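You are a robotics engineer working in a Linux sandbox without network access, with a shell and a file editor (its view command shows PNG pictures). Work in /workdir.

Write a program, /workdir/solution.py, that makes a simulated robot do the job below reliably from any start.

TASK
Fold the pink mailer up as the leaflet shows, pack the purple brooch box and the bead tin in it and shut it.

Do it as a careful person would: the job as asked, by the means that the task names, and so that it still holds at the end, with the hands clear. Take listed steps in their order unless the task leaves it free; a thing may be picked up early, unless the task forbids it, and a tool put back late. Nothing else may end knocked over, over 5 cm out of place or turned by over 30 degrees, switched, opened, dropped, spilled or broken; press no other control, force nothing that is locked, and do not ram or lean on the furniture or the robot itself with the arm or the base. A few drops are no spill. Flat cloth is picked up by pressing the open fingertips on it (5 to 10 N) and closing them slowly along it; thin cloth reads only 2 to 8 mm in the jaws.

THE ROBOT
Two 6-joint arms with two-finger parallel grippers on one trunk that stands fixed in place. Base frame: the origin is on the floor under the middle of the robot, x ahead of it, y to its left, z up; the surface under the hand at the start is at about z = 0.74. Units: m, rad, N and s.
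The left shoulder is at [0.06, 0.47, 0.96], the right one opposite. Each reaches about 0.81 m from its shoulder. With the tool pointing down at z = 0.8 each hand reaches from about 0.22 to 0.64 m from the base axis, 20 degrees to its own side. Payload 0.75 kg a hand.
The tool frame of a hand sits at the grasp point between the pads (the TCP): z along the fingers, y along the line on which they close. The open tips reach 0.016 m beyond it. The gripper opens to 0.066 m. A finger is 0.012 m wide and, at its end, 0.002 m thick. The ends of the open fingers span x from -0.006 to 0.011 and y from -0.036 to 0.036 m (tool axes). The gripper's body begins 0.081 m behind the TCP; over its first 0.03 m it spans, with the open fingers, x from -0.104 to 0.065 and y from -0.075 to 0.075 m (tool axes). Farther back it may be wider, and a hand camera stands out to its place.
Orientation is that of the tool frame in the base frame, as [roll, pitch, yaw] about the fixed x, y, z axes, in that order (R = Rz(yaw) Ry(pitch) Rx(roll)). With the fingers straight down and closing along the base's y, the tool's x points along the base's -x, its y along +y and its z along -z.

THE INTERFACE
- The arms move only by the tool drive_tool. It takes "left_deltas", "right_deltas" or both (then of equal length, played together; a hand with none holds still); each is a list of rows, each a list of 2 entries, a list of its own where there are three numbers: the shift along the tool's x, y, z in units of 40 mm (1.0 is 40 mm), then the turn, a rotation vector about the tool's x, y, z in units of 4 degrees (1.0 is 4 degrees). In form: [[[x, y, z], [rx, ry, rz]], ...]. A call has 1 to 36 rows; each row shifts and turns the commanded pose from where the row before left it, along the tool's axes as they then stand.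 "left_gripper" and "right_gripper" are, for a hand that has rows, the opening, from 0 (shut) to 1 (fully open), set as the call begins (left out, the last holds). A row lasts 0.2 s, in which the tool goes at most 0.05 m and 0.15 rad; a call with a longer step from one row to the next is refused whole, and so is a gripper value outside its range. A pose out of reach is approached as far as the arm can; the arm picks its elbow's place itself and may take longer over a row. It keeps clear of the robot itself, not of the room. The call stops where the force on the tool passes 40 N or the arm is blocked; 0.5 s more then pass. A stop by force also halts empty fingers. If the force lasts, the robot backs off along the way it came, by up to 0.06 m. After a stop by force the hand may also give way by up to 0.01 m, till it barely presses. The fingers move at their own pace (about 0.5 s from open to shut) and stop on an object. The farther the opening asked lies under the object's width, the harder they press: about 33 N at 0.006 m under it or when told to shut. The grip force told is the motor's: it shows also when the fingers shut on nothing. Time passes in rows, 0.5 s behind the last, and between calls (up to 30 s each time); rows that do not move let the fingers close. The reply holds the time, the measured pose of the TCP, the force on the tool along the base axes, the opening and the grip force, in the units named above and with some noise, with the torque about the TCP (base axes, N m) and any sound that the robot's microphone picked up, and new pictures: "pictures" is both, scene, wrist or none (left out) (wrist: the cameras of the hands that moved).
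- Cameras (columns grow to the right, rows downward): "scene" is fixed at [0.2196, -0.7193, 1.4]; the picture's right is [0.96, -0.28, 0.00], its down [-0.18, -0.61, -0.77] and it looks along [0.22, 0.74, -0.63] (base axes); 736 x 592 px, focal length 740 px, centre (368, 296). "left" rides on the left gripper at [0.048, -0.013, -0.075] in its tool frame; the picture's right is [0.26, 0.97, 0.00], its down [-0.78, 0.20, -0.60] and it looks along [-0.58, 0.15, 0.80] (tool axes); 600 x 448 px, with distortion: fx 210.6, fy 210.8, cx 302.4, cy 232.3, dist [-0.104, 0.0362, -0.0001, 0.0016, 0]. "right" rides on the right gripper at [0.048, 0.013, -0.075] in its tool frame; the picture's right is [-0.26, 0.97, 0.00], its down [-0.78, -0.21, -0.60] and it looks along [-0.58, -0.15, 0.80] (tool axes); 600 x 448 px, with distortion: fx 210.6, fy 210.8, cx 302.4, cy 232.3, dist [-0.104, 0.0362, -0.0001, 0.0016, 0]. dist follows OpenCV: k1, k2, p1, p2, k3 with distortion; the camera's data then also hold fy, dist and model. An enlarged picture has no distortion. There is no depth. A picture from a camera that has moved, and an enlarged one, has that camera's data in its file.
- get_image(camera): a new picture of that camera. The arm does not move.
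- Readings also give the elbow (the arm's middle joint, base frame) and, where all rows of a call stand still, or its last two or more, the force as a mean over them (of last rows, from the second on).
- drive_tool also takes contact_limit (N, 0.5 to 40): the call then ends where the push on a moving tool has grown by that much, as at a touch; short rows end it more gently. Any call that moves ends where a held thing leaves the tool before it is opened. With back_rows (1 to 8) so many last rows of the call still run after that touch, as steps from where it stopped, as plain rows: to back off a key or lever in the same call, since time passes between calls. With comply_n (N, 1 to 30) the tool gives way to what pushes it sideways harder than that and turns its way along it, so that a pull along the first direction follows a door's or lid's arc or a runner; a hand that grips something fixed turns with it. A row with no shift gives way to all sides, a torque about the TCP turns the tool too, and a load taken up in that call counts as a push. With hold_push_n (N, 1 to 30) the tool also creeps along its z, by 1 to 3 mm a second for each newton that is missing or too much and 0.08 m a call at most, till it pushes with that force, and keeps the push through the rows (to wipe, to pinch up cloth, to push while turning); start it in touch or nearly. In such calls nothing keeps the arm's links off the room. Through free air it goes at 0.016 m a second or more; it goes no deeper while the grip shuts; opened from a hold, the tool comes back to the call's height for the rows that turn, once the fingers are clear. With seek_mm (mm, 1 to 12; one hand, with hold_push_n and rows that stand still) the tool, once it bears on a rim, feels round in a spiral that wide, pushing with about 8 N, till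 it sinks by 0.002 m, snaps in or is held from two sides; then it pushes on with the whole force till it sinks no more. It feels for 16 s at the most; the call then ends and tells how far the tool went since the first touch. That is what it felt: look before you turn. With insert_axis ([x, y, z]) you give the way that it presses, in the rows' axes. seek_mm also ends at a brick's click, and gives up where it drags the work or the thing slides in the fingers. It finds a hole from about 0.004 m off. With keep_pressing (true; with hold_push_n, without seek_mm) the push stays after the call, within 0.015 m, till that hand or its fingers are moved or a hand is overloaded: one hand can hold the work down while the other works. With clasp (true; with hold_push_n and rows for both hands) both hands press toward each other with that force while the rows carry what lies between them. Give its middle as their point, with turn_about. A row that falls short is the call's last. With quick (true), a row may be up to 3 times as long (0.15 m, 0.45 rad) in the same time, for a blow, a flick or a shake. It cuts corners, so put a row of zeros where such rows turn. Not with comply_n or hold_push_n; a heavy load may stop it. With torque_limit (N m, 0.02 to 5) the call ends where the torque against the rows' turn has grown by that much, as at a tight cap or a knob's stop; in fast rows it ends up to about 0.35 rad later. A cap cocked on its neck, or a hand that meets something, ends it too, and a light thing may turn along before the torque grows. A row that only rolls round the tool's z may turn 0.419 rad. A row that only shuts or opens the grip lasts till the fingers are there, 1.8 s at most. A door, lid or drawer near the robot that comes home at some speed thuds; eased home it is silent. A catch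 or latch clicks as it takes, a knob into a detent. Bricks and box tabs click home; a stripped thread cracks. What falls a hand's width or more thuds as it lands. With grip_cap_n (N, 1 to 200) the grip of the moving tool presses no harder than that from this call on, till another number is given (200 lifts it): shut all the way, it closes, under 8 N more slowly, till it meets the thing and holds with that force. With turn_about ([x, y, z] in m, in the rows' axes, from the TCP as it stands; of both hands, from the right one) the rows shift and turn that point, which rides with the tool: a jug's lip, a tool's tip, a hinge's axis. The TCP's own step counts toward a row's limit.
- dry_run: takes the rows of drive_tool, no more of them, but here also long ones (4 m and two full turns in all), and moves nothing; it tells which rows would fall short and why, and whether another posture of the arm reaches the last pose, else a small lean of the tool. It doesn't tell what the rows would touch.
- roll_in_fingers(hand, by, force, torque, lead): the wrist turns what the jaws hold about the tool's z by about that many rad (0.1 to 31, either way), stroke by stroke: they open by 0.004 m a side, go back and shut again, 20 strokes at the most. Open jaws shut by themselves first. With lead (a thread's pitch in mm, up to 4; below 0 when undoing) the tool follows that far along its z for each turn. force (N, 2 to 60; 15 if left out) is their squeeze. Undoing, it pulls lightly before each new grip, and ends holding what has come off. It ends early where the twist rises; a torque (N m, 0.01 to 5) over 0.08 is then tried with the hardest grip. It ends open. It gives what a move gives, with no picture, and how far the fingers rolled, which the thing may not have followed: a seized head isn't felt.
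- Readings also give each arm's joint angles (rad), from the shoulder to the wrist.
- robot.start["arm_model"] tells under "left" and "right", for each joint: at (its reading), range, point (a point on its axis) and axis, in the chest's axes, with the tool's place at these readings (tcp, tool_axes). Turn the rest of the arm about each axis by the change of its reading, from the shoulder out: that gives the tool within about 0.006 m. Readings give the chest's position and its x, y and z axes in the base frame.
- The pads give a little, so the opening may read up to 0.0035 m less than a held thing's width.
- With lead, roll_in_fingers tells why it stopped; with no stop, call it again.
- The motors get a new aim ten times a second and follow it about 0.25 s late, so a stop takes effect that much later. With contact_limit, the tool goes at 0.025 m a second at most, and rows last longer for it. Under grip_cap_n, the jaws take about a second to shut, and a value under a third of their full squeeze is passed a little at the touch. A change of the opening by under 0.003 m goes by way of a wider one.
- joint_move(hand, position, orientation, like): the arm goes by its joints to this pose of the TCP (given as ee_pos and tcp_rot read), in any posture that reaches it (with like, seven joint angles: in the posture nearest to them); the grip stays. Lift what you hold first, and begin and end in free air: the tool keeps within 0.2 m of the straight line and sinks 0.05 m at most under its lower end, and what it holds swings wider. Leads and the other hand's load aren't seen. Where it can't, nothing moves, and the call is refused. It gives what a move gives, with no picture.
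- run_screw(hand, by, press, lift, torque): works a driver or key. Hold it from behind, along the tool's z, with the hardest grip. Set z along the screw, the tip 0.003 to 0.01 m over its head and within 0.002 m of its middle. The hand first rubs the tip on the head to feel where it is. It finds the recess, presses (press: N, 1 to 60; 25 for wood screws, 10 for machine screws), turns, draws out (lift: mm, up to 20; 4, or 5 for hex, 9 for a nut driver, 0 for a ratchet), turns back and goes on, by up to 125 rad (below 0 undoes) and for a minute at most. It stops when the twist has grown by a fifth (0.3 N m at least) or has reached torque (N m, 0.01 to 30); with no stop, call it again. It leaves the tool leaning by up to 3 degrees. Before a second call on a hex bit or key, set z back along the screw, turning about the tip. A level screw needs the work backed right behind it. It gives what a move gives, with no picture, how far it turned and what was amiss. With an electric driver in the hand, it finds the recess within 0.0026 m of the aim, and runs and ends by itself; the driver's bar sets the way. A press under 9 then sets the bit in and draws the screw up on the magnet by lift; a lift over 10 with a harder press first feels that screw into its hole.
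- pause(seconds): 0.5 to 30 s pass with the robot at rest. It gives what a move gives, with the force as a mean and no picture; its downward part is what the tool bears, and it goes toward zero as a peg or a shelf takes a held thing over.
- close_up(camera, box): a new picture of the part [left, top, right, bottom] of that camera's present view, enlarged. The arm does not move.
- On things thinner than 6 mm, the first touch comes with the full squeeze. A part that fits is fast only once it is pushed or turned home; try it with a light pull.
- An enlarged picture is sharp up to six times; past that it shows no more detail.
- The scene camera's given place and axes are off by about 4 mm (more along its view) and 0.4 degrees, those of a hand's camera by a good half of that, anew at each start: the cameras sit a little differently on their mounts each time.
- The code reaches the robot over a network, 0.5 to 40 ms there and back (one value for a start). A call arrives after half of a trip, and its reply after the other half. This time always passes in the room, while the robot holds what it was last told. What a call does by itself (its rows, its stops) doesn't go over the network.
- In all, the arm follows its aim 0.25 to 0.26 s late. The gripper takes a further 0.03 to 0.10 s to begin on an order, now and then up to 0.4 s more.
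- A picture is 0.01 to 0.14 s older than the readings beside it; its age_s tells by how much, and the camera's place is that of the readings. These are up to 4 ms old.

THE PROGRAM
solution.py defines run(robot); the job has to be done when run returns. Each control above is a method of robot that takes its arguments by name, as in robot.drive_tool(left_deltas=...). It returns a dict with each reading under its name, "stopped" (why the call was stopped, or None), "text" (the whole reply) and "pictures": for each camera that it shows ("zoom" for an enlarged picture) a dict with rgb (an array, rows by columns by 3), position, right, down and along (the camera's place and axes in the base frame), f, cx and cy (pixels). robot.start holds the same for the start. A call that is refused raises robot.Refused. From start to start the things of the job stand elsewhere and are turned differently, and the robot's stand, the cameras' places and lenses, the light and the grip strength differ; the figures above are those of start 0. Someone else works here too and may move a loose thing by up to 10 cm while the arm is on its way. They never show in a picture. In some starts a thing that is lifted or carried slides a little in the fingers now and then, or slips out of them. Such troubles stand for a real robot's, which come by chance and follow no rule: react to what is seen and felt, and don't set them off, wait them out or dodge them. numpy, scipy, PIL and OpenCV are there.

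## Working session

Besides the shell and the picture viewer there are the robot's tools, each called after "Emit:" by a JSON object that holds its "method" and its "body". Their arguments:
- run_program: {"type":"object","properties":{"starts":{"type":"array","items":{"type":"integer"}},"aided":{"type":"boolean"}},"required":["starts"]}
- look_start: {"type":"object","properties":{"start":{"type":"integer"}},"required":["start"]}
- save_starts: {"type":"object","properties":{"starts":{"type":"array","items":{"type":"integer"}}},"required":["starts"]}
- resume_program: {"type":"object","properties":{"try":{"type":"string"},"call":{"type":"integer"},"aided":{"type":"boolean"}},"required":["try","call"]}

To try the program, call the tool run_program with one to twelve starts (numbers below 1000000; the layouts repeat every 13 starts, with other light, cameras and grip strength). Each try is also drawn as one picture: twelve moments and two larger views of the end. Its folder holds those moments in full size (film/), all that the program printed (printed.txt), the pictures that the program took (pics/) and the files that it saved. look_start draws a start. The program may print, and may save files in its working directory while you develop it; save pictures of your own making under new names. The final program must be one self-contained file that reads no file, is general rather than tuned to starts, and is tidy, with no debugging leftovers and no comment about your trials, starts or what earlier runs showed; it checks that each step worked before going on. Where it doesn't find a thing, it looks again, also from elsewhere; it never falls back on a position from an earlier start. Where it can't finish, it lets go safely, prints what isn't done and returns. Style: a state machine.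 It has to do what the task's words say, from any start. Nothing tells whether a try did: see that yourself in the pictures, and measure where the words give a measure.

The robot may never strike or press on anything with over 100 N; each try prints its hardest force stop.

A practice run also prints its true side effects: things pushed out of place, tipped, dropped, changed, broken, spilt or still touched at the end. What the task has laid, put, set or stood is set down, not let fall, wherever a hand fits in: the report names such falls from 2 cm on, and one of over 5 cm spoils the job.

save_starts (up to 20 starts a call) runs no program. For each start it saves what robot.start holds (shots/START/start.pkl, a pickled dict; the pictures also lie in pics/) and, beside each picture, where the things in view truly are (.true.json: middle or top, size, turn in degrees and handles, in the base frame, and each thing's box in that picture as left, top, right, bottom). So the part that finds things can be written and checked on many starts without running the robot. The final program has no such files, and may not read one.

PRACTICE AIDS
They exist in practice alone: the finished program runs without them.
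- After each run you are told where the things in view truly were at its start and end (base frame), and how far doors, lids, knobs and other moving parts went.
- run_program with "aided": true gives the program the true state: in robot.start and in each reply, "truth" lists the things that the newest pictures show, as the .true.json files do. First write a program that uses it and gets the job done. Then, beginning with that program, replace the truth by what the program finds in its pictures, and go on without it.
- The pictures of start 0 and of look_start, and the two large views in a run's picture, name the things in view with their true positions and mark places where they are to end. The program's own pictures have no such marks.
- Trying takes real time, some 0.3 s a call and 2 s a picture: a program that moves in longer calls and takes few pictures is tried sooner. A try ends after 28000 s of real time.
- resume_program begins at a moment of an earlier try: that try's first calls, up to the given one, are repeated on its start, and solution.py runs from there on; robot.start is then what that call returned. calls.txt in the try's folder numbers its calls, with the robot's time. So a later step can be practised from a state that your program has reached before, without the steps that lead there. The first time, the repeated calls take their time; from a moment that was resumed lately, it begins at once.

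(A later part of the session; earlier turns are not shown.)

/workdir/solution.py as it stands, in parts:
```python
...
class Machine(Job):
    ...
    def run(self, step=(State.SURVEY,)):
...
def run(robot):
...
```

View /workdir/runs/082_start107/film.png

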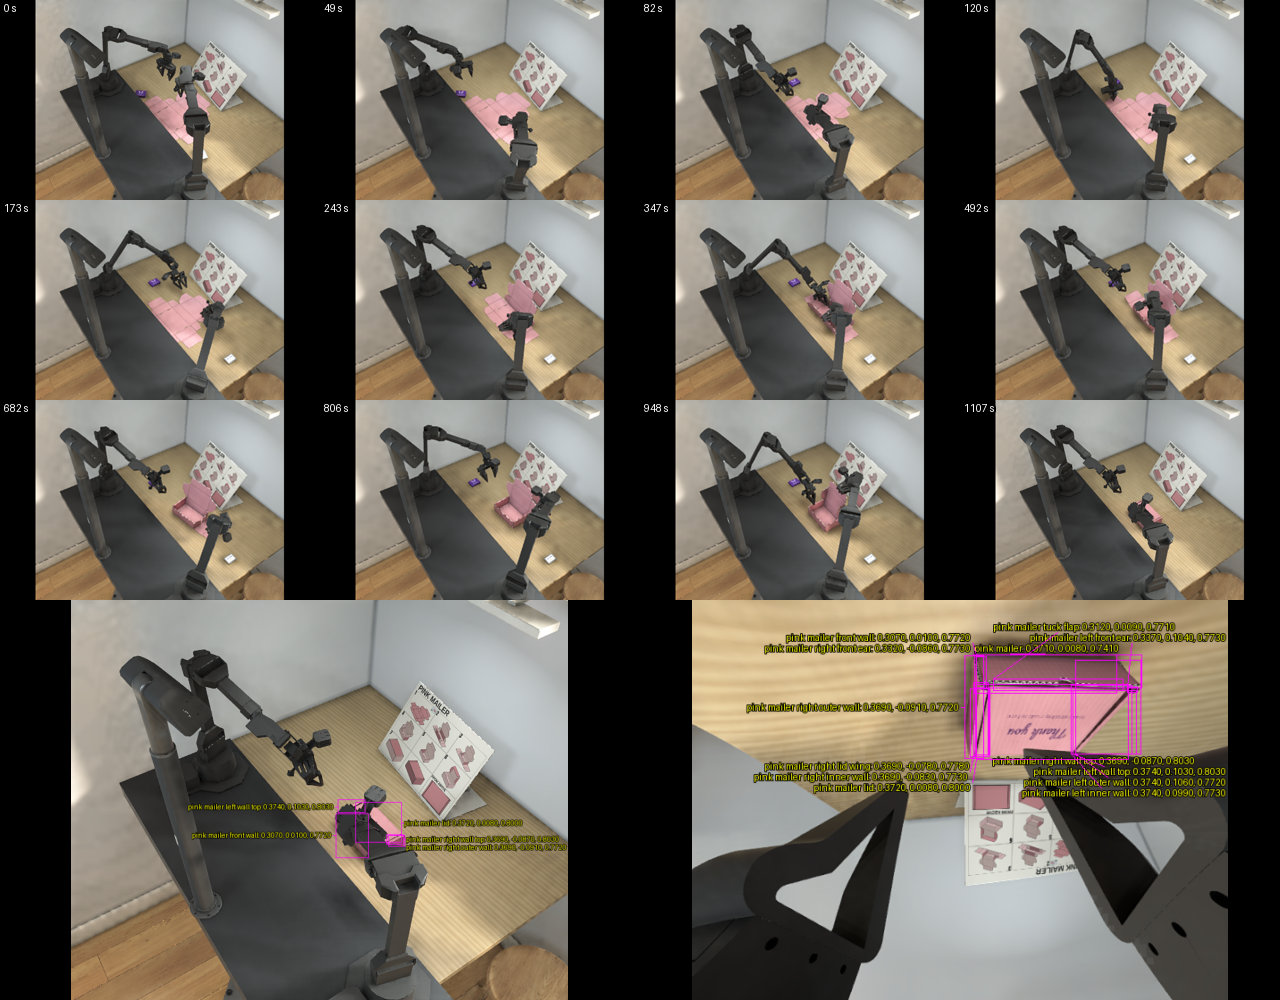

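```bash
cd /workdir; for s in 101 107; do ls runs/082_start$s/pics | grep png | tail -22 | tr '\n' ' '; echo; done; grep -n -i "click" solution.py; cat mont.py
```

```text
537_right.png 539_left.png 540_right.png 541_zoom.png 543_left.png 555_left.png 556_right.png 558_left.png 559_right.png 560_zoom.png 562_right.png 564_right.png 575_left.png 576_right.png 579_left.png 580_right.png 581_zoom.png 604_left.png 605_right.png 608_left.png 609_right.png 610_zoom.png 
613_right.png 616_left.png 617_right.png 618_zoom.png 620_right.png 630_left.png 631_right.png 633_left.png 634_right.png 635_zoom.png 637_right.png 639_right.png 650_left.png 651_right.png 654_left.png 655_right.png 656_zoom.png 679_left.png 680_right.png 682_left.png 683_right.png 684_zoom.png 
286:        self.clicks = 0
290:        self.clicks += reading["text"].count("click")
1220:    def seat_flap(self, side, clicks):
1231:            if arms.clicks > clicks:
1239:        clicks = self.arms.clicks
1242:        self.seat_flap(side, clicks)
import sys
from PIL import Image
out=sys.argv[1]; cols=int(sys.argv[2]); W=int(sys.argv[3]); fs=sys.argv[4:]
ims=[Image.open(f).convert('RGB') for f in fs]
ims=[i.resize((W,int(i.height*W/i.width)),Image.LANCZOS) for i in ims]
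H=max(i.height for i in ims); rows=(len(ims)+cols-1)//cols
M=Image.new('RGB',(W*cols,H*rows))
for k,im in enumerate(ims): M.paste(im,((k%cols)*W,(k//cols)*H))
M.save(out)
```

```bash
cd /workdir; sed -n 1195,1275p solution.py; python - <<'E'
import glob,os,subprocess
pre=[];end=[]
for s in range(101,113):
    z=sorted(glob.glob(f'runs/082_start{s}/pics/*_zoom.png'),key=lambda f:int(os.path.basename(f).split('_')[0]))
    pre.append(z[-2]);end.append(z[-1])
print(pre,end)
subprocess.run(['python','mont.py','v/pre.jpg','4','400']+pre)
subprocess.run(['python','mont.py','v/end.jpg','4','400']+end)
E
```

```text
            reach = reach or np.interp(roll, (90, 180), (50, 37))
            spot = self.on_flap(side, 90, roll, "inner", reach, -5) + 2 * (Z * sin(roll) + way * cos(roll))
            return at(spot, tool(leaning(-side, 38, -14), V - 0.2 * way))

        self.travel({side: astride(262, 22, 50, OPEN)}, grip={side: OPEN})
        self.work(side, [astride(u, z, 50, OPEN) for u, z in ((200, 20), (135, 28), (103, 42))], -2 * way, step=12)
        self.work(side, astride(102, 50, 46), -2 * way - 2 * Z, grip={side: 33}, stay=2)
        if self.angles["top", side] + self.angles["inner", side] > 55:
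            self.work(side, astride(100, 43, 36), -way - 5 * Z, step=5, swing=4, stay=1)
        self.shift(-side, 40 * Z, push={-side: NO_PUSH})
        arms.move({-side: [place(-35 * way + 8 * Z) @ inside(45), inside(45)]})
        self.work(-side, [inside(roll) for roll in sweep(45, 115)], 1.5 * way - 1.5 * Z, step=9)
        arms.move({side: astride(100, 46, 60), -side: inside(142)}, step=8, swing=5,
                  push={side: -3 * way, -side: 3 * way - Z})
        for _ in range(3):
            self.work(-side, [inside(roll) for roll in sweep(135, 172)], 5 * way + Z, step=6, stay=1)
            self.work(-side, [inside(160, 40), inside(160, 53)], way - Z, step=6)
            self.work(-side, inside(180, 53), 8 * way - Z, step=5, stay=3)
            if (self.tip(side) - self.tip(-side)) @ way < 7.5:
                break
        self.work(-side, inside(180, 62), 5 * way - 6 * Z, step=5, stay=1)
        self.work(-side, inside(180, 62), 2 * way - 16 * Z, stay=2)
        arms.move({side: astride(118, 58, 60)}, push={side: NO_PUSH})
        self.angles.update({**flap(side, 90, 180), ("back ear", side): 90, ("front ear", side): 90})

    def seat_flap(self, side, clicks):
        """Presses the tabs of a rolled side wall home with the flat of the shut fingers."""
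        arms, spot = self.arms, (side * 87, -5)
        axes = tool(leaning(side, 60) - 0.2 * V, -V)
        arms.move({side: at((side * 105, -5, 82), axes)}, grip={side: 0}, stay=2)
        level, force = self.land(side, spot, axes, 68), 10
        poses = {side: at((*spot, level - 1), axes), -side: place(10 * Z) @ arms.wanted(-side)}
        arms.move({side: poses[side]}, push={side: -force * Z}, stay=2)
        self.work(-side, poses[-side], 2 * side * U, step=5)
        for _ in range(12):
            arms.move(poses, push={side: -force * Z - 5 * side * U, -side: 7 * side * U - 4 * Z}, stay=4)
            if arms.clicks > clicks:
                break
            force = min(27, force + np.clip(0.5 * (35.5 - arms.felt(side)), 0, 4))
        arms.move(poses, push={side: -4 * Z, -side: NO_PUSH}, stay=2)
        arms.move({side: at((*spot, level + 8), axes)}, push={side: NO_PUSH})
        self.shift(side, (side * 70, 0, 35))

    def fold_side(self, side):
        clicks = self.arms.clicks
        self.hold_floor(side)
        self.roll_flap(side)
        self.seat_flap(side, clicks)
        self.shift(-side, (-side * 6, 0, 8), push={-side: NO_PUSH})
        self.shift(-side, (-side * 55, -15, 80))

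    def carry_to(self, goal):
        """Moves the mailer by a finished side wall."""
        arms, side = self.arms, RIGHT if self.locked(RIGHT) else LEFT
        pose = at((side * 95, -22, 44), tool(Z - 0.3 * V, -V))
        self.travel({side: place(50 * Z - 15 * V) @ pose}, grip={side: 40})
        arms.move({side: pose})
        arms.move({side: pose}, grip={side: 0}, stay=3)
        arms.move({side: inverse(arms.frame) @ goal @ pose}, step=8, swing=3, stay=1)
        arms.frame = goal
        arms.move({side: pose}, grip={side: 40}, stay=2)
        self.shift(side, 50 * Z - 15 * V)

    def move_to(self, station):
        if any(map(self.locked, SIDES)):
            self.carry_to(on_table(*station))
        else:
            self.slide_to(on_table(*station))

    def on_panel(self, name, changes, spot, back, camera):
        """A pose with the fingers in a panel's plane; spot and directions are those of the flat blank."""
        return folded({**self.angles, **changes})[name] @ at((*spot, CARD / 2), tool((*back, 0), np.r_[camera, 0]))

    def bend_wings(self, top=85, lean=32):
        """Takes both wings between the jaws and turns them forward."""
        arms = self.arms

        def held(side, angle, out=0):
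            back = np.array([side * sin(lean), cos(lean)])
            return self.on_panel(("wing", side), {("wing", side): angle}, (side * 121, 200) + out * back, back, (side, 0))

['runs/082_start101/pics/581_zoom.png', 'runs/082_start102/pics/636_zoom.png', 'runs/082_start103/pics/579_zoom.png', 'runs/082_start104/pics/598_zoom.png', 'runs/082_start105/pics/600_zoom.png', 'runs/082_start106/pics/584_zoom.png', 'runs/082_start107/pics/656_zoom.png', 'runs/082_start108/pics/586_zoom.png', 'runs/082_start109/pics/583_zoom.png', 'runs/082_start110/pics/564_zoom.png', 'runs/082_start111/pics/568_zoom.png', 'runs/082_start112/pics/580_zoom.png'] ['runs/082_start101/pics/610_zoom.png', 'runs/082_start102/pics/665_zoom.png', 'runs/082_start103/pics/612_zoom.png', 'runs/082_start104/pics/630_zoom.png', 'runs/082_start105/pics/632_zoom.png', 'runs/082_start106/pics/616_zoom.png', 'runs/082_start107/pics/684_zoom.png', 'runs/082_start108/pics/618_zoom.png', 'runs/082_start109/pics/616_zoom.png', 'runs/082_start110/pics/596_zoom.png', 'runs/082_start111/pics/597_zoom.png', 'runs/082_start112/pics/609_zoom.png']
```

View /workdir/v/pre.jpg

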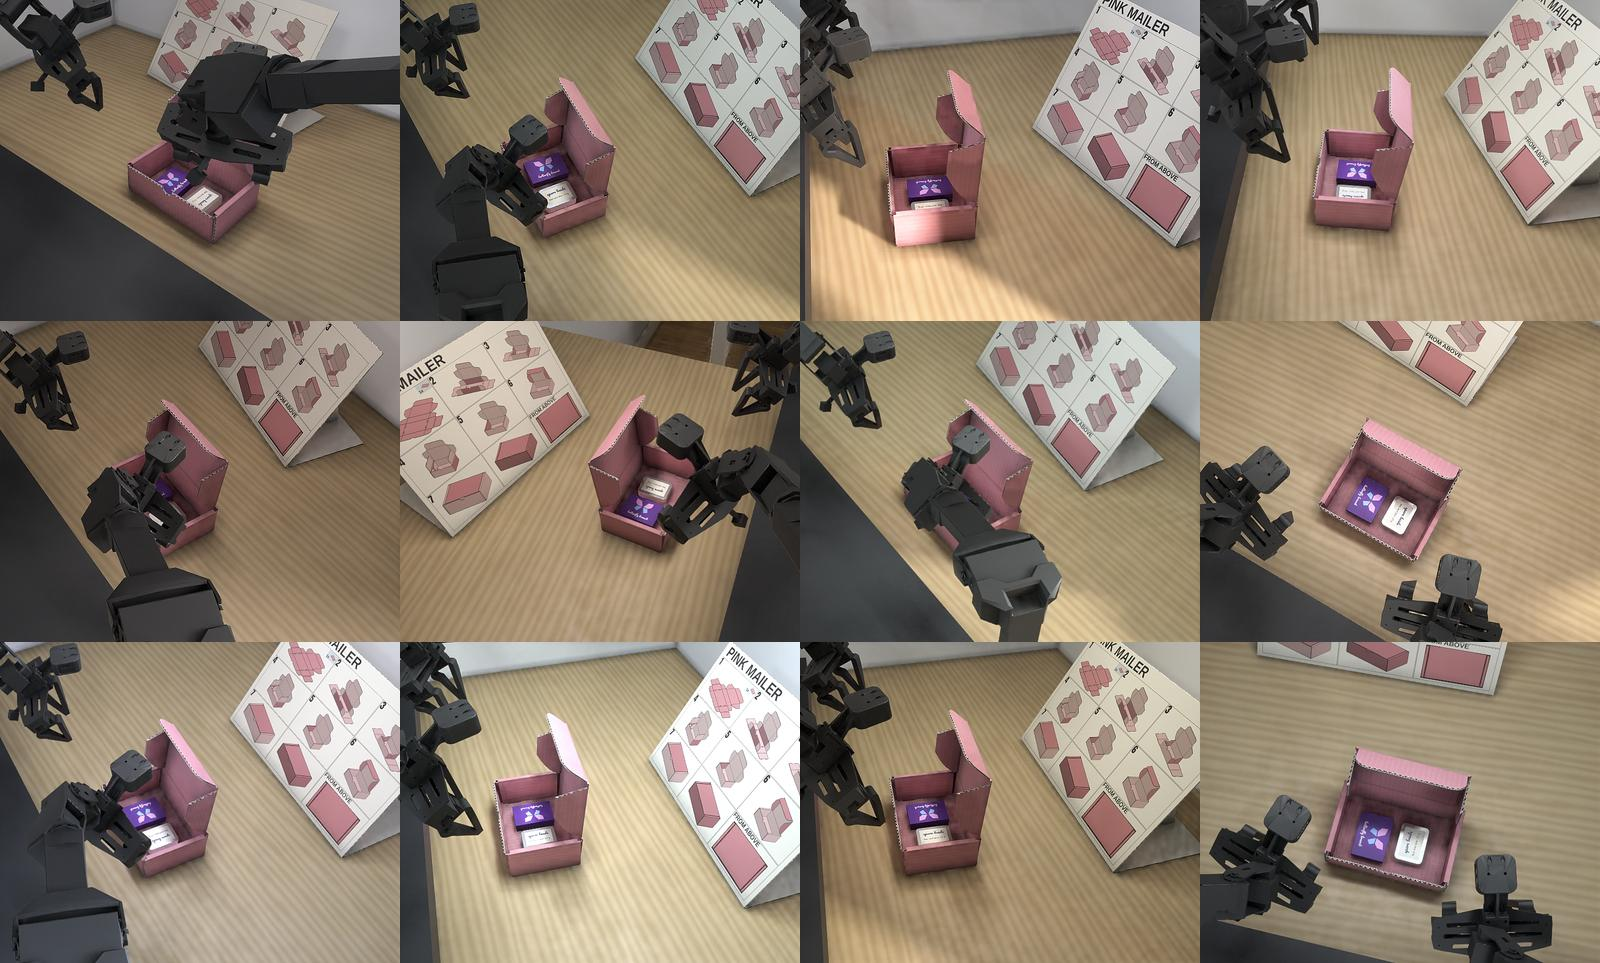

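View /workdir/v/end.jpg

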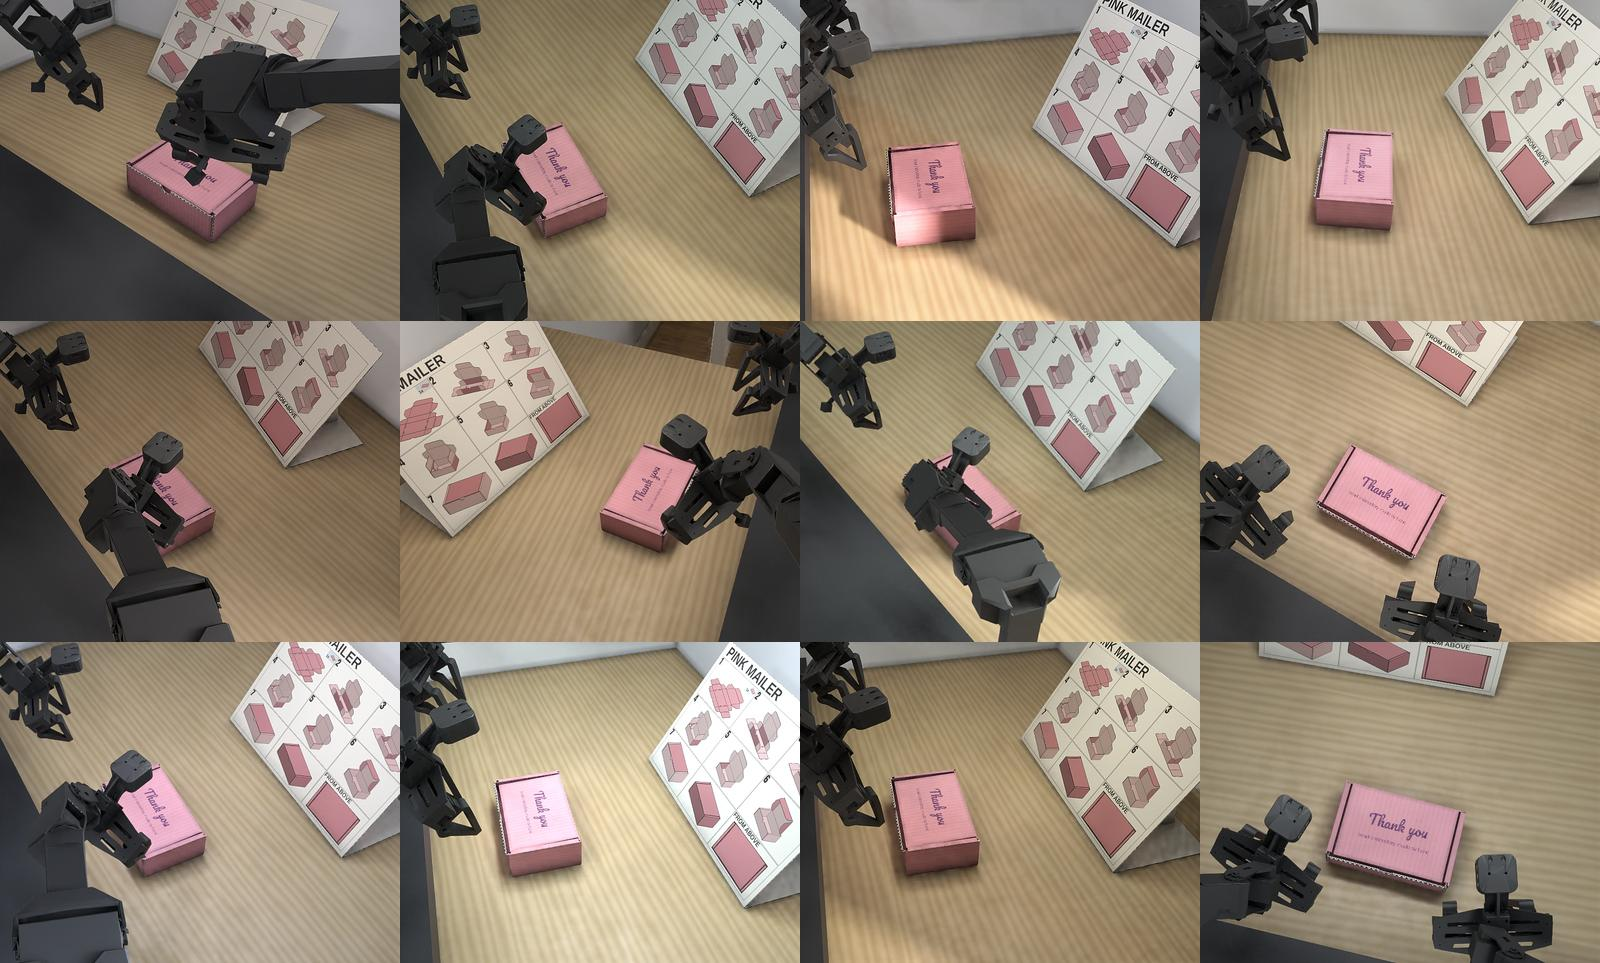

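```bash
cd /workdir; python mont.py v/w.jpg 4 440 runs/082_start105/pics/598_left.png runs/082_start105/pics/599_right.png runs/082_start105/pics/630_left.png runs/082_start105/pics/631_right.png runs/082_start107/pics/654_left.png runs/082_start107/pics/655_right.png runs/082_start107/pics/682_left.png runs/082_start107/pics/683_right.png; ls runs/082_start108/pics | grep png | head -30 | tr '\n' ' '; echo; sed -n 1,45p runs/082_start108/calls.txt | tr '\n' ';'; echo; sed -n 595,660p runs/082_start107/calls.txt | tr '\n' ';'; ls runs/082_start107/pics | grep png | tail -34 | tr '\n' ' '
```

```text
000_left.png 000_right.png 000_scene.png 005_left.png 006_right.png 010_left.png 011_right.png 015_left.png 016_right.png 018_left.png 019_right.png 022_left.png 023_right.png 025_left.png 026_right.png 029_left.png 030_right.png 032_left.png 033_right.png 036_left.png 037_right.png 038_scene.png 039_zoom.png 042_left.png 043_right.png 045_left.png 046_right.png 047_zoom.png 050_left.png 062_left.png 
1 0.8 s joint_move;2 1.5 s joint_move;3 8.3 s drive_tool;4 8.3 s get_image;5 8.4 s get_image;6 16.4 s drive_tool;7 20.8 s drive_tool;8 20.8 s get_image;9 20.8 s get_image;10 28.8 s drive_tool;11 30.5 s drive_tool;12 30.6 s get_image;13 30.6 s get_image;14 32.8 s drive_tool;15 32.8 s get_image;16 32.8 s get_image;17 36.4 s drive_tool;18 36.5 s get_image;19 36.5 s get_image;20 39.9 s drive_tool;21 39.9 s get_image;22 40.0 s get_image;23 43.4 s drive_tool;24 43.4 s get_image;25 43.4 s get_image;26 47.2 s drive_tool;27 47.2 s get_image;28 47.3 s get_image;29 49.6 s drive_tool;30 49.7 s get_image;31 49.7 s get_image;32 49.8 s get_image;33 49.8 s close_up;34 55.2 s drive_tool;35 55.2 s get_image;36 55.2 s get_image;37 59.0 s drive_tool;38 59.0 s get_image;39 59.1 s get_image;40 59.1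 s close_up;41 64.1 s drive_tool;42 64.1 s get_image;43 66.7 s drive_tool;44 68.6 s drive_tool;45 69.6 s drive_tool;
595 1050.8 s drive_tool;596 1050.8 s get_image;597 1050.8 s get_image;598 1054.4 s drive_tool;599 1054.4 s get_image;600 1054.4 s get_image;601 1054.5 s close_up;602 1058.3 s drive_tool;603 1059.5 s drive_tool;604 1060.6 s drive_tool;605 1061.7 s drive_tool;606 1068.1 s drive_tool;607 1070.4 s drive_tool;608 1072.1 s drive_tool;609 1073.6 s drive_tool;610 1075.3 s drive_tool;611 1076.8 s drive_tool;612 1078.2 s drive_tool;613 1079.4 s drive_tool;614 1080.5 s drive_tool;615 1081.6 s drive_tool;616 1083.4 s drive_tool;617 1085.8 s drive_tool;618 1087.7 s drive_tool;619 1096.2 s pause;620 1097.4 s drive_tool;621 1098.1 s drive_tool;622 1099.4 s drive_tool;623 1103.1 s drive_tool;624 1103.1 s get_image;625 1103.2 s get_image;626 1106.7 s drive_tool;627 1106.7 s get_image;628 1106.8 s get_image;629 1106.8 s close_up;572_left.png 573_right.png 575_left.png 576_right.png 577_zoom.png 594_left.png 595_right.png 597_left.png 598_right.png 599_zoom.png 601_left.png 612_left.png 613_right.png 616_left.png 617_right.png 618_zoom.png 620_right.png 630_left.png 631_right.png 633_left.png 634_right.png 635_zoom.png 637_right.png 639_right.png 650_left.png 651_right.png 654_left.png 655_right.png 656_zoom.png 679_left.png 680_right.png 682_left.png 683_right.png 684_zoom.png 
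```

View /workdir/v/w.jpg

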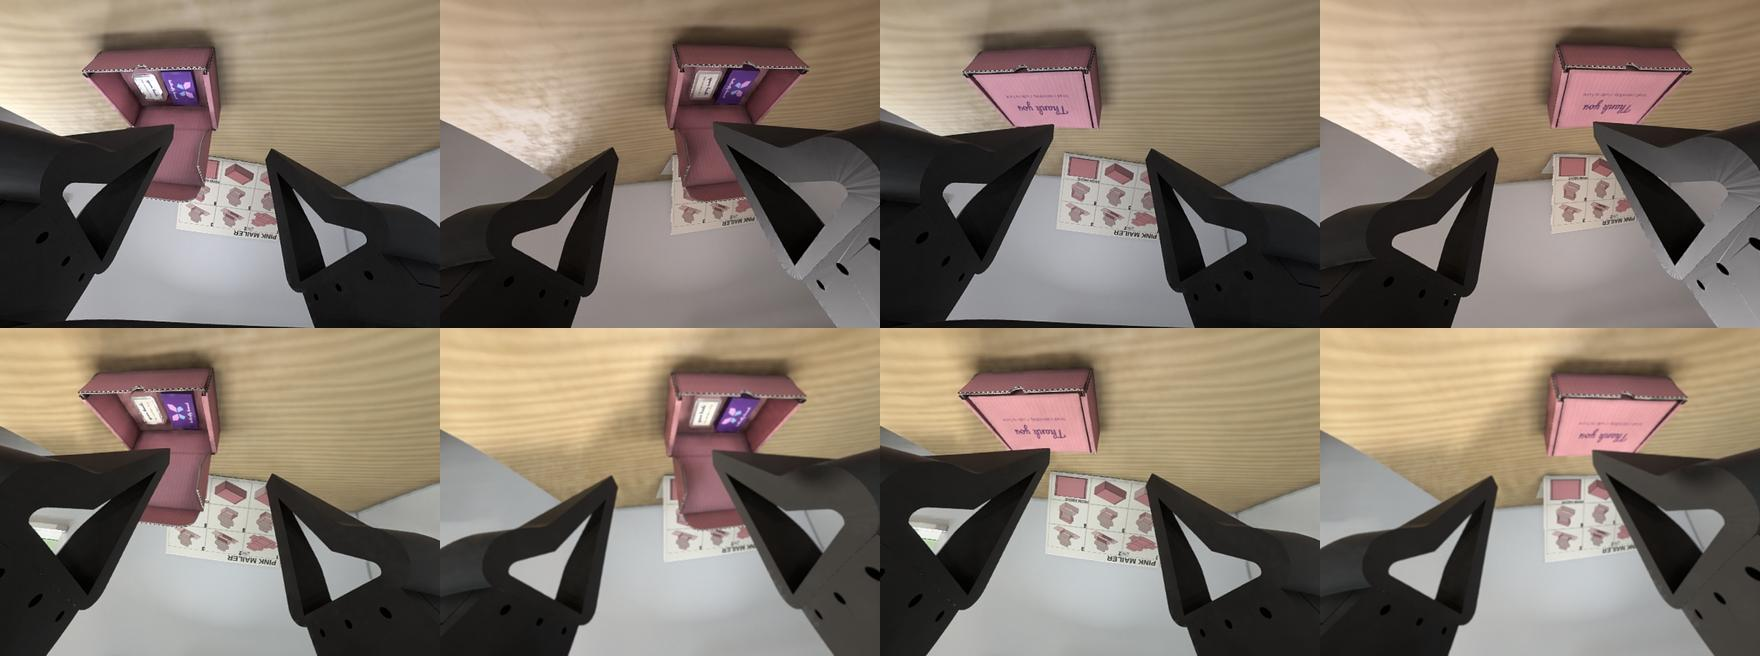

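```bash
cd /workdir; ls runs/082_start108/pics | grep png | sed -n 24,44p | tr '\n' ' '; a=$(ls runs/082_start108/pics | grep zoom.png | sed -n 3p); echo $a; python mont.py v/g.jpg 3 520 runs/082_start108/pics/047_zoom.png runs/082_start108/pics/050_left.png runs/082_start108/pics/$a runs/082_start107/pics/618_zoom.png runs/082_start107/pics/620_right.png runs/082_start107/pics/635_zoom.png; grep -n "def locked" -A8 solution.py; grep -n "not square" -B32 -A14 solution.py
```

```text
042_left.png 043_right.png 045_left.png 046_right.png 047_zoom.png 050_left.png 062_left.png 063_right.png 066_left.png 067_right.png 068_zoom.png 071_right.png 083_left.png 084_right.png 086_left.png 087_right.png 088_zoom.png 103_left.png 104_right.png 107_left.png 108_right.png 068_zoom.png
915:    def locked(self, side):
916-        return self.angles["outer", side] > 78 and self.angles["top", side] + self.angles["inner", side] > 135
917-
918-    def look(self):
919-        """Measures the mailer's place and all its creases; where they aren't found, again from elsewhere."""
920-        loose = [side for side in SIDES if not self.locked(side)]
921-        parts = ["back", "front"] * (len(loose) == 2) + ["lid", "tuck"]
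922-        parts += [(name, side) for name in ["outer"] * bool(loose) + ["wing"] for side in SIDES]
923-        parts += [(name, side) for name in ("back ear", "front ear") for side in loose]
1340-                postures = [hand.posture(place(height * Z) @ pose @ GRIP) for height in (25, HOVER)]
1341-            except Trouble:
1342-                return -np.inf
1343-            return min(hand.room(postures[0], obstacles), *map(hand.freedom, postures))
1344-
1345-        return max(pose, pose @ place(axes=turn(Z, 180)), key=merit)
1346-
1347-    def pick(self, thing):
1348-        """Looks at a thing from straight above and lifts it a little; gives the hand's side."""
1349-        arms, pose = self.arms, self.places[thing]
1350-        for _ in range(4):
1351-            side = RIGHT if pose[1, 3] < 0 else LEFT
1352-            expected = self.best_way_round(side, pose)
1353-            self.travel({side: place(HOVER * Z) @ inverse(arms.frame) @ expected @ GRIP}, grip={side: OPEN}, stay=1)
1354-            above = self.views = [self.view(self.cameras[side])]
1355-            middle = self.find(thing)[:2, 3]
1356-            pose, _ = search_thing(self.views, thing, middle - 8, middle + 8, 1)
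1357-            pose = min(pose, pose @ place(axes=turn(Z, 180)), key=lambda pose: gap(pose, expected)[1])
1358-            if self.views is above and max(gap(pose, expected)) < 14:
1359-                break
1360-        else:
1361-            raise Trouble(f"the {thing} does not stay where it is seen")
1362-        held = inverse(arms.frame) @ pose @ GRIP
1363-        arms.move({side: [place(35 * Z) @ held, held]}, step=15, stay=1)
1364-        arms.move({side: held}, grip={side: 0}, stay=4)
1365-        self.check_load(side, thing)
1366-        self.load = side
1367-        self.shift(side, 14 * Z, step=7)
1368-        return side
1369-
1370-    def check_load(self, side, thing):
1371-        if abs(self.arms.width(side) - THINGS[thing][0] + 2) > 5:
1372:            raise Slip(f"the {thing} is not square between the jaws")
1373-
1374-    def set_down(self, side, pose):
1375-        """Lowers what a hand holds the last few millimetres and opens the jaws a little."""
1376-        arms = self.arms
1377-        arms.move({side: place(-Z) @ pose}, step=4, push={side: -3 * Z}, stay=1)
1378-        arms.move({side: place(-Z) @ pose}, grip={side: min(OPEN, arms.width(side) + 10)}, push={side: NO_PUSH}, stay=3)
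1379-        self.load = None
1380-
1381-    def park(self, thing):
1382-        """Sets a thing down beside the room that the folding needs."""
1383-        side = self.pick(thing)
1384-        card, hand = cKDTree(self.card()), self.arms.hands[side]
1385-        spot = max(((400, -side * y, TABLE) for y in (395, 440, 490)), key=lambda spot: min(card.query(spot)[0], 105))
1386-        start, end = self.arms.wanted(side), inverse(self.arms.frame) @ place(spot, turn(Z, 90)) @ GRIP
```

View /workdir/v/g.jpg

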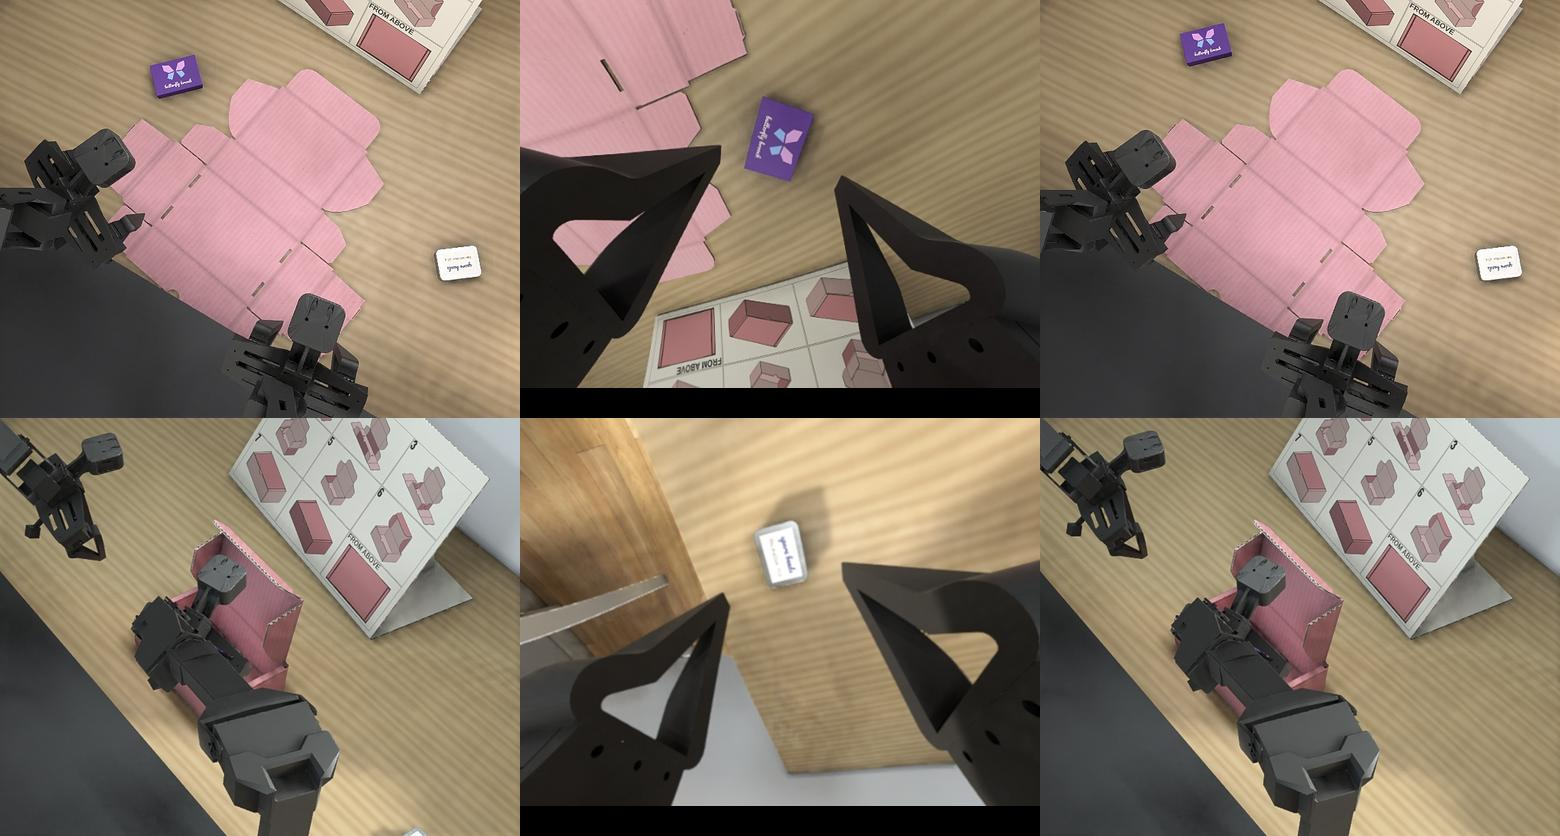

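Emit:
{"method": "run_program", "body": {"starts": [113,1204,2317,3429,4541,5653,6765,7877,8989,10101,11213,12325]}}

```text
start 113: the program ran to its end; ended at 990 s after 544 calls; force stops 0; side effects: none; picture: runs/083_start113/film.png
truly, at the start (base frame, m): pink mailer middle [0.282, 0.103, 0.741], turned -107.0 degrees; purple brooch box middle [0.467, 0.385, 0.749], turned 41.0 degrees; pink mailer inside top [0.286, 0.101, 0.743], turned -107.0 degrees; bead tin middle [0.43, -0.248, 0.748], turned -142.0 degrees; pink mailer right outer wall middle [0.243, -0.021, 0.741], turned to 0.0 degrees (shut 90.0, open 0.0); pink mailer right back ear middle [0.332, -0.041, 0.741], turned to 0.0 degrees (shut 90.0, open 0.0); pink mailer right wall top middle [0.233, -0.053, 0.741], turned to 0.0 degrees (shut 90.0, open 0.0); pink mailer right inner wall middle [0.223, -0.085, 0.741], turned to 0.0 degrees (shut 90.0, open 0.0); pink mailer back wall middle [0.37, 0.075, 0.741], turned to -0.0 degrees (shut 90.0, open 0.0); pink mailer right front ear middle [0.159, 0.013, 0.741], turned to -0.0 degrees (shut 90.0, open 0.0); pink mailer right lid wing middle [0.424, -0.057, 0.741], turned to 0.0 degrees (shut 90.0, open 0.0); pink mailer front wall middle [0.194, 0.13, 0.741], turned to 0.0 degrees (shut 90.0, open 0.0); pink mailer lid middle [0.456, 0.048, 0.741], turned to -0.0 degrees (shut 90.0, open 0.0); pink mailer left inner wall middle [0.341, 0.29, 0.741], turned to 0.0 degrees (shut 90.0, open 0.0); pink mailer left wall top middle [0.331, 0.258, 0.741], turned to 0.0 degrees (shut 90.0, open 0.0); pink mailer left back ear middle [0.405, 0.192, 0.741], turned to 0.0 degrees (shut 90.0, open 0.0)
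truly, at the end (base frame, m): pink mailer middle [0.375, -0.002, 0.741], turned -93.0 degrees; pink mailer right wall top middle [0.37, -0.097, 0.803], turned to 83.7 degrees (shut 90.0, open 0.0); pink mailer left wall top middle [0.38, 0.093, 0.802], turned to 93.5 degrees (shut 90.0, open 0.0); pink mailer right front ear middle [0.333, -0.095, 0.773], turned to 89.5 degrees (shut 90.0, open 0.0); pink mailer left front ear middle [0.343, 0.095, 0.773], turned to 89.5 degrees (shut 90.0, open 0.0); pink mailer right lid wing middle [0.37, -0.088, 0.778], turned to 91.1 degrees (shut 90.0, open 0.0); pink mailer left lid wing middle [0.379, 0.084, 0.778], turned to 92.2 degrees (shut 90.0, open 0.0); pink mailer right outer wall middle [0.37, -0.1, 0.772], turned to 89.6 degrees (shut 90.0, open 0.0); pink mailer left outer wall middle [0.38, 0.097, 0.772], turned to 89.6 degrees (shut 90.0, open 0.0); pink mailer right inner wall middle [0.37, -0.093, 0.773], turned to 95.6 degrees (shut 90.0, open 0.0); pink mailer left inner wall middle [0.38, 0.09, 0.772], turned to 85.8 degrees (shut 90.0, open 0.0); pink mailer front wall middle [0.311, 0.002, 0.772], turned to 85.3 degrees (shut 90.0, open 0.0); pink mailer lid middle [0.375, -0.002, 0.8], turned to 90.9 degrees (shut 90.0, open 0.0); pink mailer tuck flap middle [0.316, 0.001, 0.771], turned to 88.5 degrees (shut 90.0, open 0.0); pink mailer back wall middle [0.436, -0.005, 0.772], turned to 91.3 degrees (shut 90.0, open 0.0)
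truly, parts that move: pink mailer right outer wall turns from 90 (shut) to 0 (open) degrees: 0 at the start, -0.1 to 91.3 on the way, 89.6 at the end; pink mailer right back ear turns from 90 (shut) to 0 (open) degrees: 0 at the start, -27.8 to 141.6 on the way, 89.6 at the end; pink mailer right wall top turns from 90 (shut) to 0 (open) degrees: 0 at the start, 0 to 89.1 on the way, 83.7 at the end; pink mailer right inner wall turns from 90 (shut) to 0 (open) degrees: 0 at the start, 0 to 109 on the way, 95.6 at the end; pink mailer back wall turns from 90 (shut) to 0 (open) degrees: -0 at the start, -0.1 to 148 on the way, 91.3 at the end; pink mailer right front ear turns from 90 (shut) to 0 (open) degrees: -0 at the start, -27.9 to 141.1 on the way, 89.5 at the end; pink mailer right lid wing turns from 90 (shut) to 0 (open) degrees: 0 at the start, 0 to 158.8 on the way, 91.1 at the end; pink mailer front wall turns from 90 (shut) to 0 (open) degrees: 0 at the start, 0 to 146.9 on the way, 85.3 at the end
Going to find the blank.
Going to move the things clear of the blank.
Going to bring the mailer into reach.
Going to raise the back wall.
Going to bend the front wall off the table.
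Going to raise the front wall.
Going to fold the ears in.
Going to fold the ears in.
Going to bend the side flaps off the table.
Going to raise the side flaps.
Going to roll the side walls over the ears.
Going to bend the side flaps off the table.
Going to raise the side flaps.
Going to roll the side walls over the ears.
Going to bring the mailer into reach.
Going to bend the lid's wings.
Going to crease the lid's wings.
Going to crease the lid's wings.
Going to bend the tuck flap.
Going to pack the brooch box and the bead tin.
Going to pack the brooch box and the bead tin.
Going to shut the lid.
The mailer is folded, packed and shut.

start 1204: the program ran to its end; ended at 1105 s after 605 calls; force stops 1, the hardest at 48 N; side effects: none; picture: runs/083_start1204/film.png
truly, at the start (base frame, m): pink mailer middle [0.347, 0.129, 0.741], turned -94.0 degrees; purple brooch box middle [0.312, 0.414, 0.749], turned -3.0 degrees; pink mailer inside top [0.351, 0.129, 0.743], turned -94.0 degrees; bead tin middle [0.401, -0.297, 0.748], turned 77.0 degrees; pink mailer left inner wall middle [0.36, 0.325, 0.741], turned to 0.0 degrees (shut 90.0, open 0.0); pink mailer left wall top middle [0.358, 0.291, 0.741], turned to 0.0 degrees (shut 90.0, open 0.0); pink mailer left outer wall middle [0.356, 0.258, 0.741], turned to 0.0 degrees (shut 90.0, open 0.0); pink mailer left back ear middle [0.446, 0.245, 0.741], turned to 0.0 degrees (shut 90.0, open 0.0); pink mailer right wall top middle [0.337, -0.034, 0.741], turned to 0.0 degrees (shut 90.0, open 0.0); pink mailer right inner wall middle [0.335, -0.067, 0.741], turned to 0.0 degrees (shut 90.0, open 0.0); pink mailer right outer wall middle [0.339, 0.0, 0.741], turned to 0.0 degrees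 (shut 90.0, open 0.0); pink mailer right back ear middle [0.43, 0.001, 0.741], turned to 0.0 degrees (shut 90.0, open 0.0); pink mailer right front ear middle [0.249, 0.012, 0.741], turned to -0.0 degrees (shut 90.0, open 0.0); pink mailer left front ear middle [0.265, 0.257, 0.741], turned to -0.0 degrees (shut 90.0, open 0.0); pink mailer left lid wing middle [0.538, 0.227, 0.741], turned to 0.0 degrees (shut 90.0, open 0.0); pink mailer right lid wing middle [0.524, 0.008, 0.741], turned to 0.0 degrees (shut 90.0, open 0.0)
truly, at the end (base frame, m): pink mailer middle [0.379, -0.005, 0.741], turned -91.0 degrees; pink mailer right wall top middle [0.378, -0.1, 0.803], turned to 82.5 degrees (shut 90.0, open 0.0); pink mailer left wall top middle [0.381, 0.09, 0.802], turned to 90.9 degrees (shut 90.0, open 0.0); pink mailer right front ear middle [0.341, -0.1, 0.773], turned to 89.5 degrees (shut 90.0, open 0.0); pink mailer left front ear middle [0.344, 0.091, 0.773], turned to 89.5 degrees (shut 90.0, open 0.0); pink mailer right lid wing middle [0.378, -0.092, 0.778], turned to 89.8 degrees (shut 90.0, open 0.0); pink mailer right outer wall middle [0.378, -0.104, 0.772], turned to 89.6 degrees (shut 90.0, open 0.0); pink mailer left lid wing middle [0.381, 0.081, 0.778], turned to 92.9 degrees (shut 90.0, open 0.0); pink mailer right inner wall middle [0.378, -0.096, 0.773], turned to 96.8 degrees (shut 90.0, open 0.0); pink mailer left outer wall middle [0.381, 0.094, 0.772], turned to 89.5 degrees (shut 90.0, open 0.0); pink mailer left inner wall middle [0.381, 0.086, 0.772], turned to 88.4 degrees (shut 90.0, open 0.0); pink mailer front wall middle [0.315, -0.004, 0.772], turned to 84.9 degrees (shut 90.0, open 0.0); pink mailer lid middle [0.38, -0.005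, 0.8], turned to 90.9 degrees (shut 90.0, open 0.0); pink mailer tuck flap middle [0.32, -0.004, 0.771], turned to 88.5 degrees (shut 90.0, open 0.0); pink mailer back wall middle [0.44, -0.006, 0.772], turned to 91.3 degrees (shut 90.0, open 0.0)
truly, parts that move: pink mailer left inner wall turns from 90 (shut) to 0 (open) degrees: 0 at the start, 0 to 121.2 on the way, 88.4 at the end; pink mailer left wall top turns from 90 (shut) to 0 (open) degrees: 0 at the start, -0.2 to 92 on the way, 90.9 at the end; pink mailer left outer wall turns from 90 (shut) to 0 (open) degrees: 0 at the start, -1.4 to 93.6 on the way, 89.5 at the end; pink mailer left back ear turns from 90 (shut) to 0 (open) degrees: 0 at the start, -22.6 to 141.5 on the way, 89.6 at the end; pink mailer right wall top turns from 90 (shut) to 0 (open) degrees: 0 at the start, -0.2 to 88.9 on the way, 82.5 at the end; pink mailer right inner wall turns from 90 (shut) to 0 (open) degrees: 0 at the start, 0 to 108.9 on the way, 96.8 at the end; pink mailer right outer wall turns from 90 (shut) to 0 (open) degrees: 0 at the start, -0.1 to 91.4 on the way, 89.6 at the end; pink mailer right back ear turns from 90 (shut) to 0 (open) degrees: 0 at the start, -22.6 to 140.7 on the way, 89.6 at the end
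Going to find the blank.
Going to move the things clear of the blank.
Going to move the things clear of the blank.
Going to bring the mailer into reach.
Going to raise the back wall.
Going to bend the front wall off the table.
Going to raise the front wall.
Going to fold the ears in.
Trying to fold the ears in: stopped in row 5 (left hand): the force on the tool passed its limit at 48 N (the readings are from after the stop); the commanded pose is now the measured one.
Going to fold the ears in.
Going to fold the ears in.
Going to bend the side flaps off the table.
Going to raise the side flaps.
Going to bring the mailer into reach.
Going to roll the side walls over the ears.
Going to bend the side flaps off the table.
Going to raise the side flaps.
Going to roll the side walls over the ears.
Going to bring the mailer into reach.
Going to bend the lid's wings.
Going to crease the lid's wings.
Going to crease the lid's wings.
Going to bend the tuck flap.
Going to pack the brooch box and the bead tin.
Going to pack the brooch box and the bead tin.
Going to shut the lid.
The mailer is folded, packed and shut.

start 2317: the program ran to its end; ended at 1026 s after 565 calls; force stops 0; side effects: none; picture: runs/083_start2317/film.png
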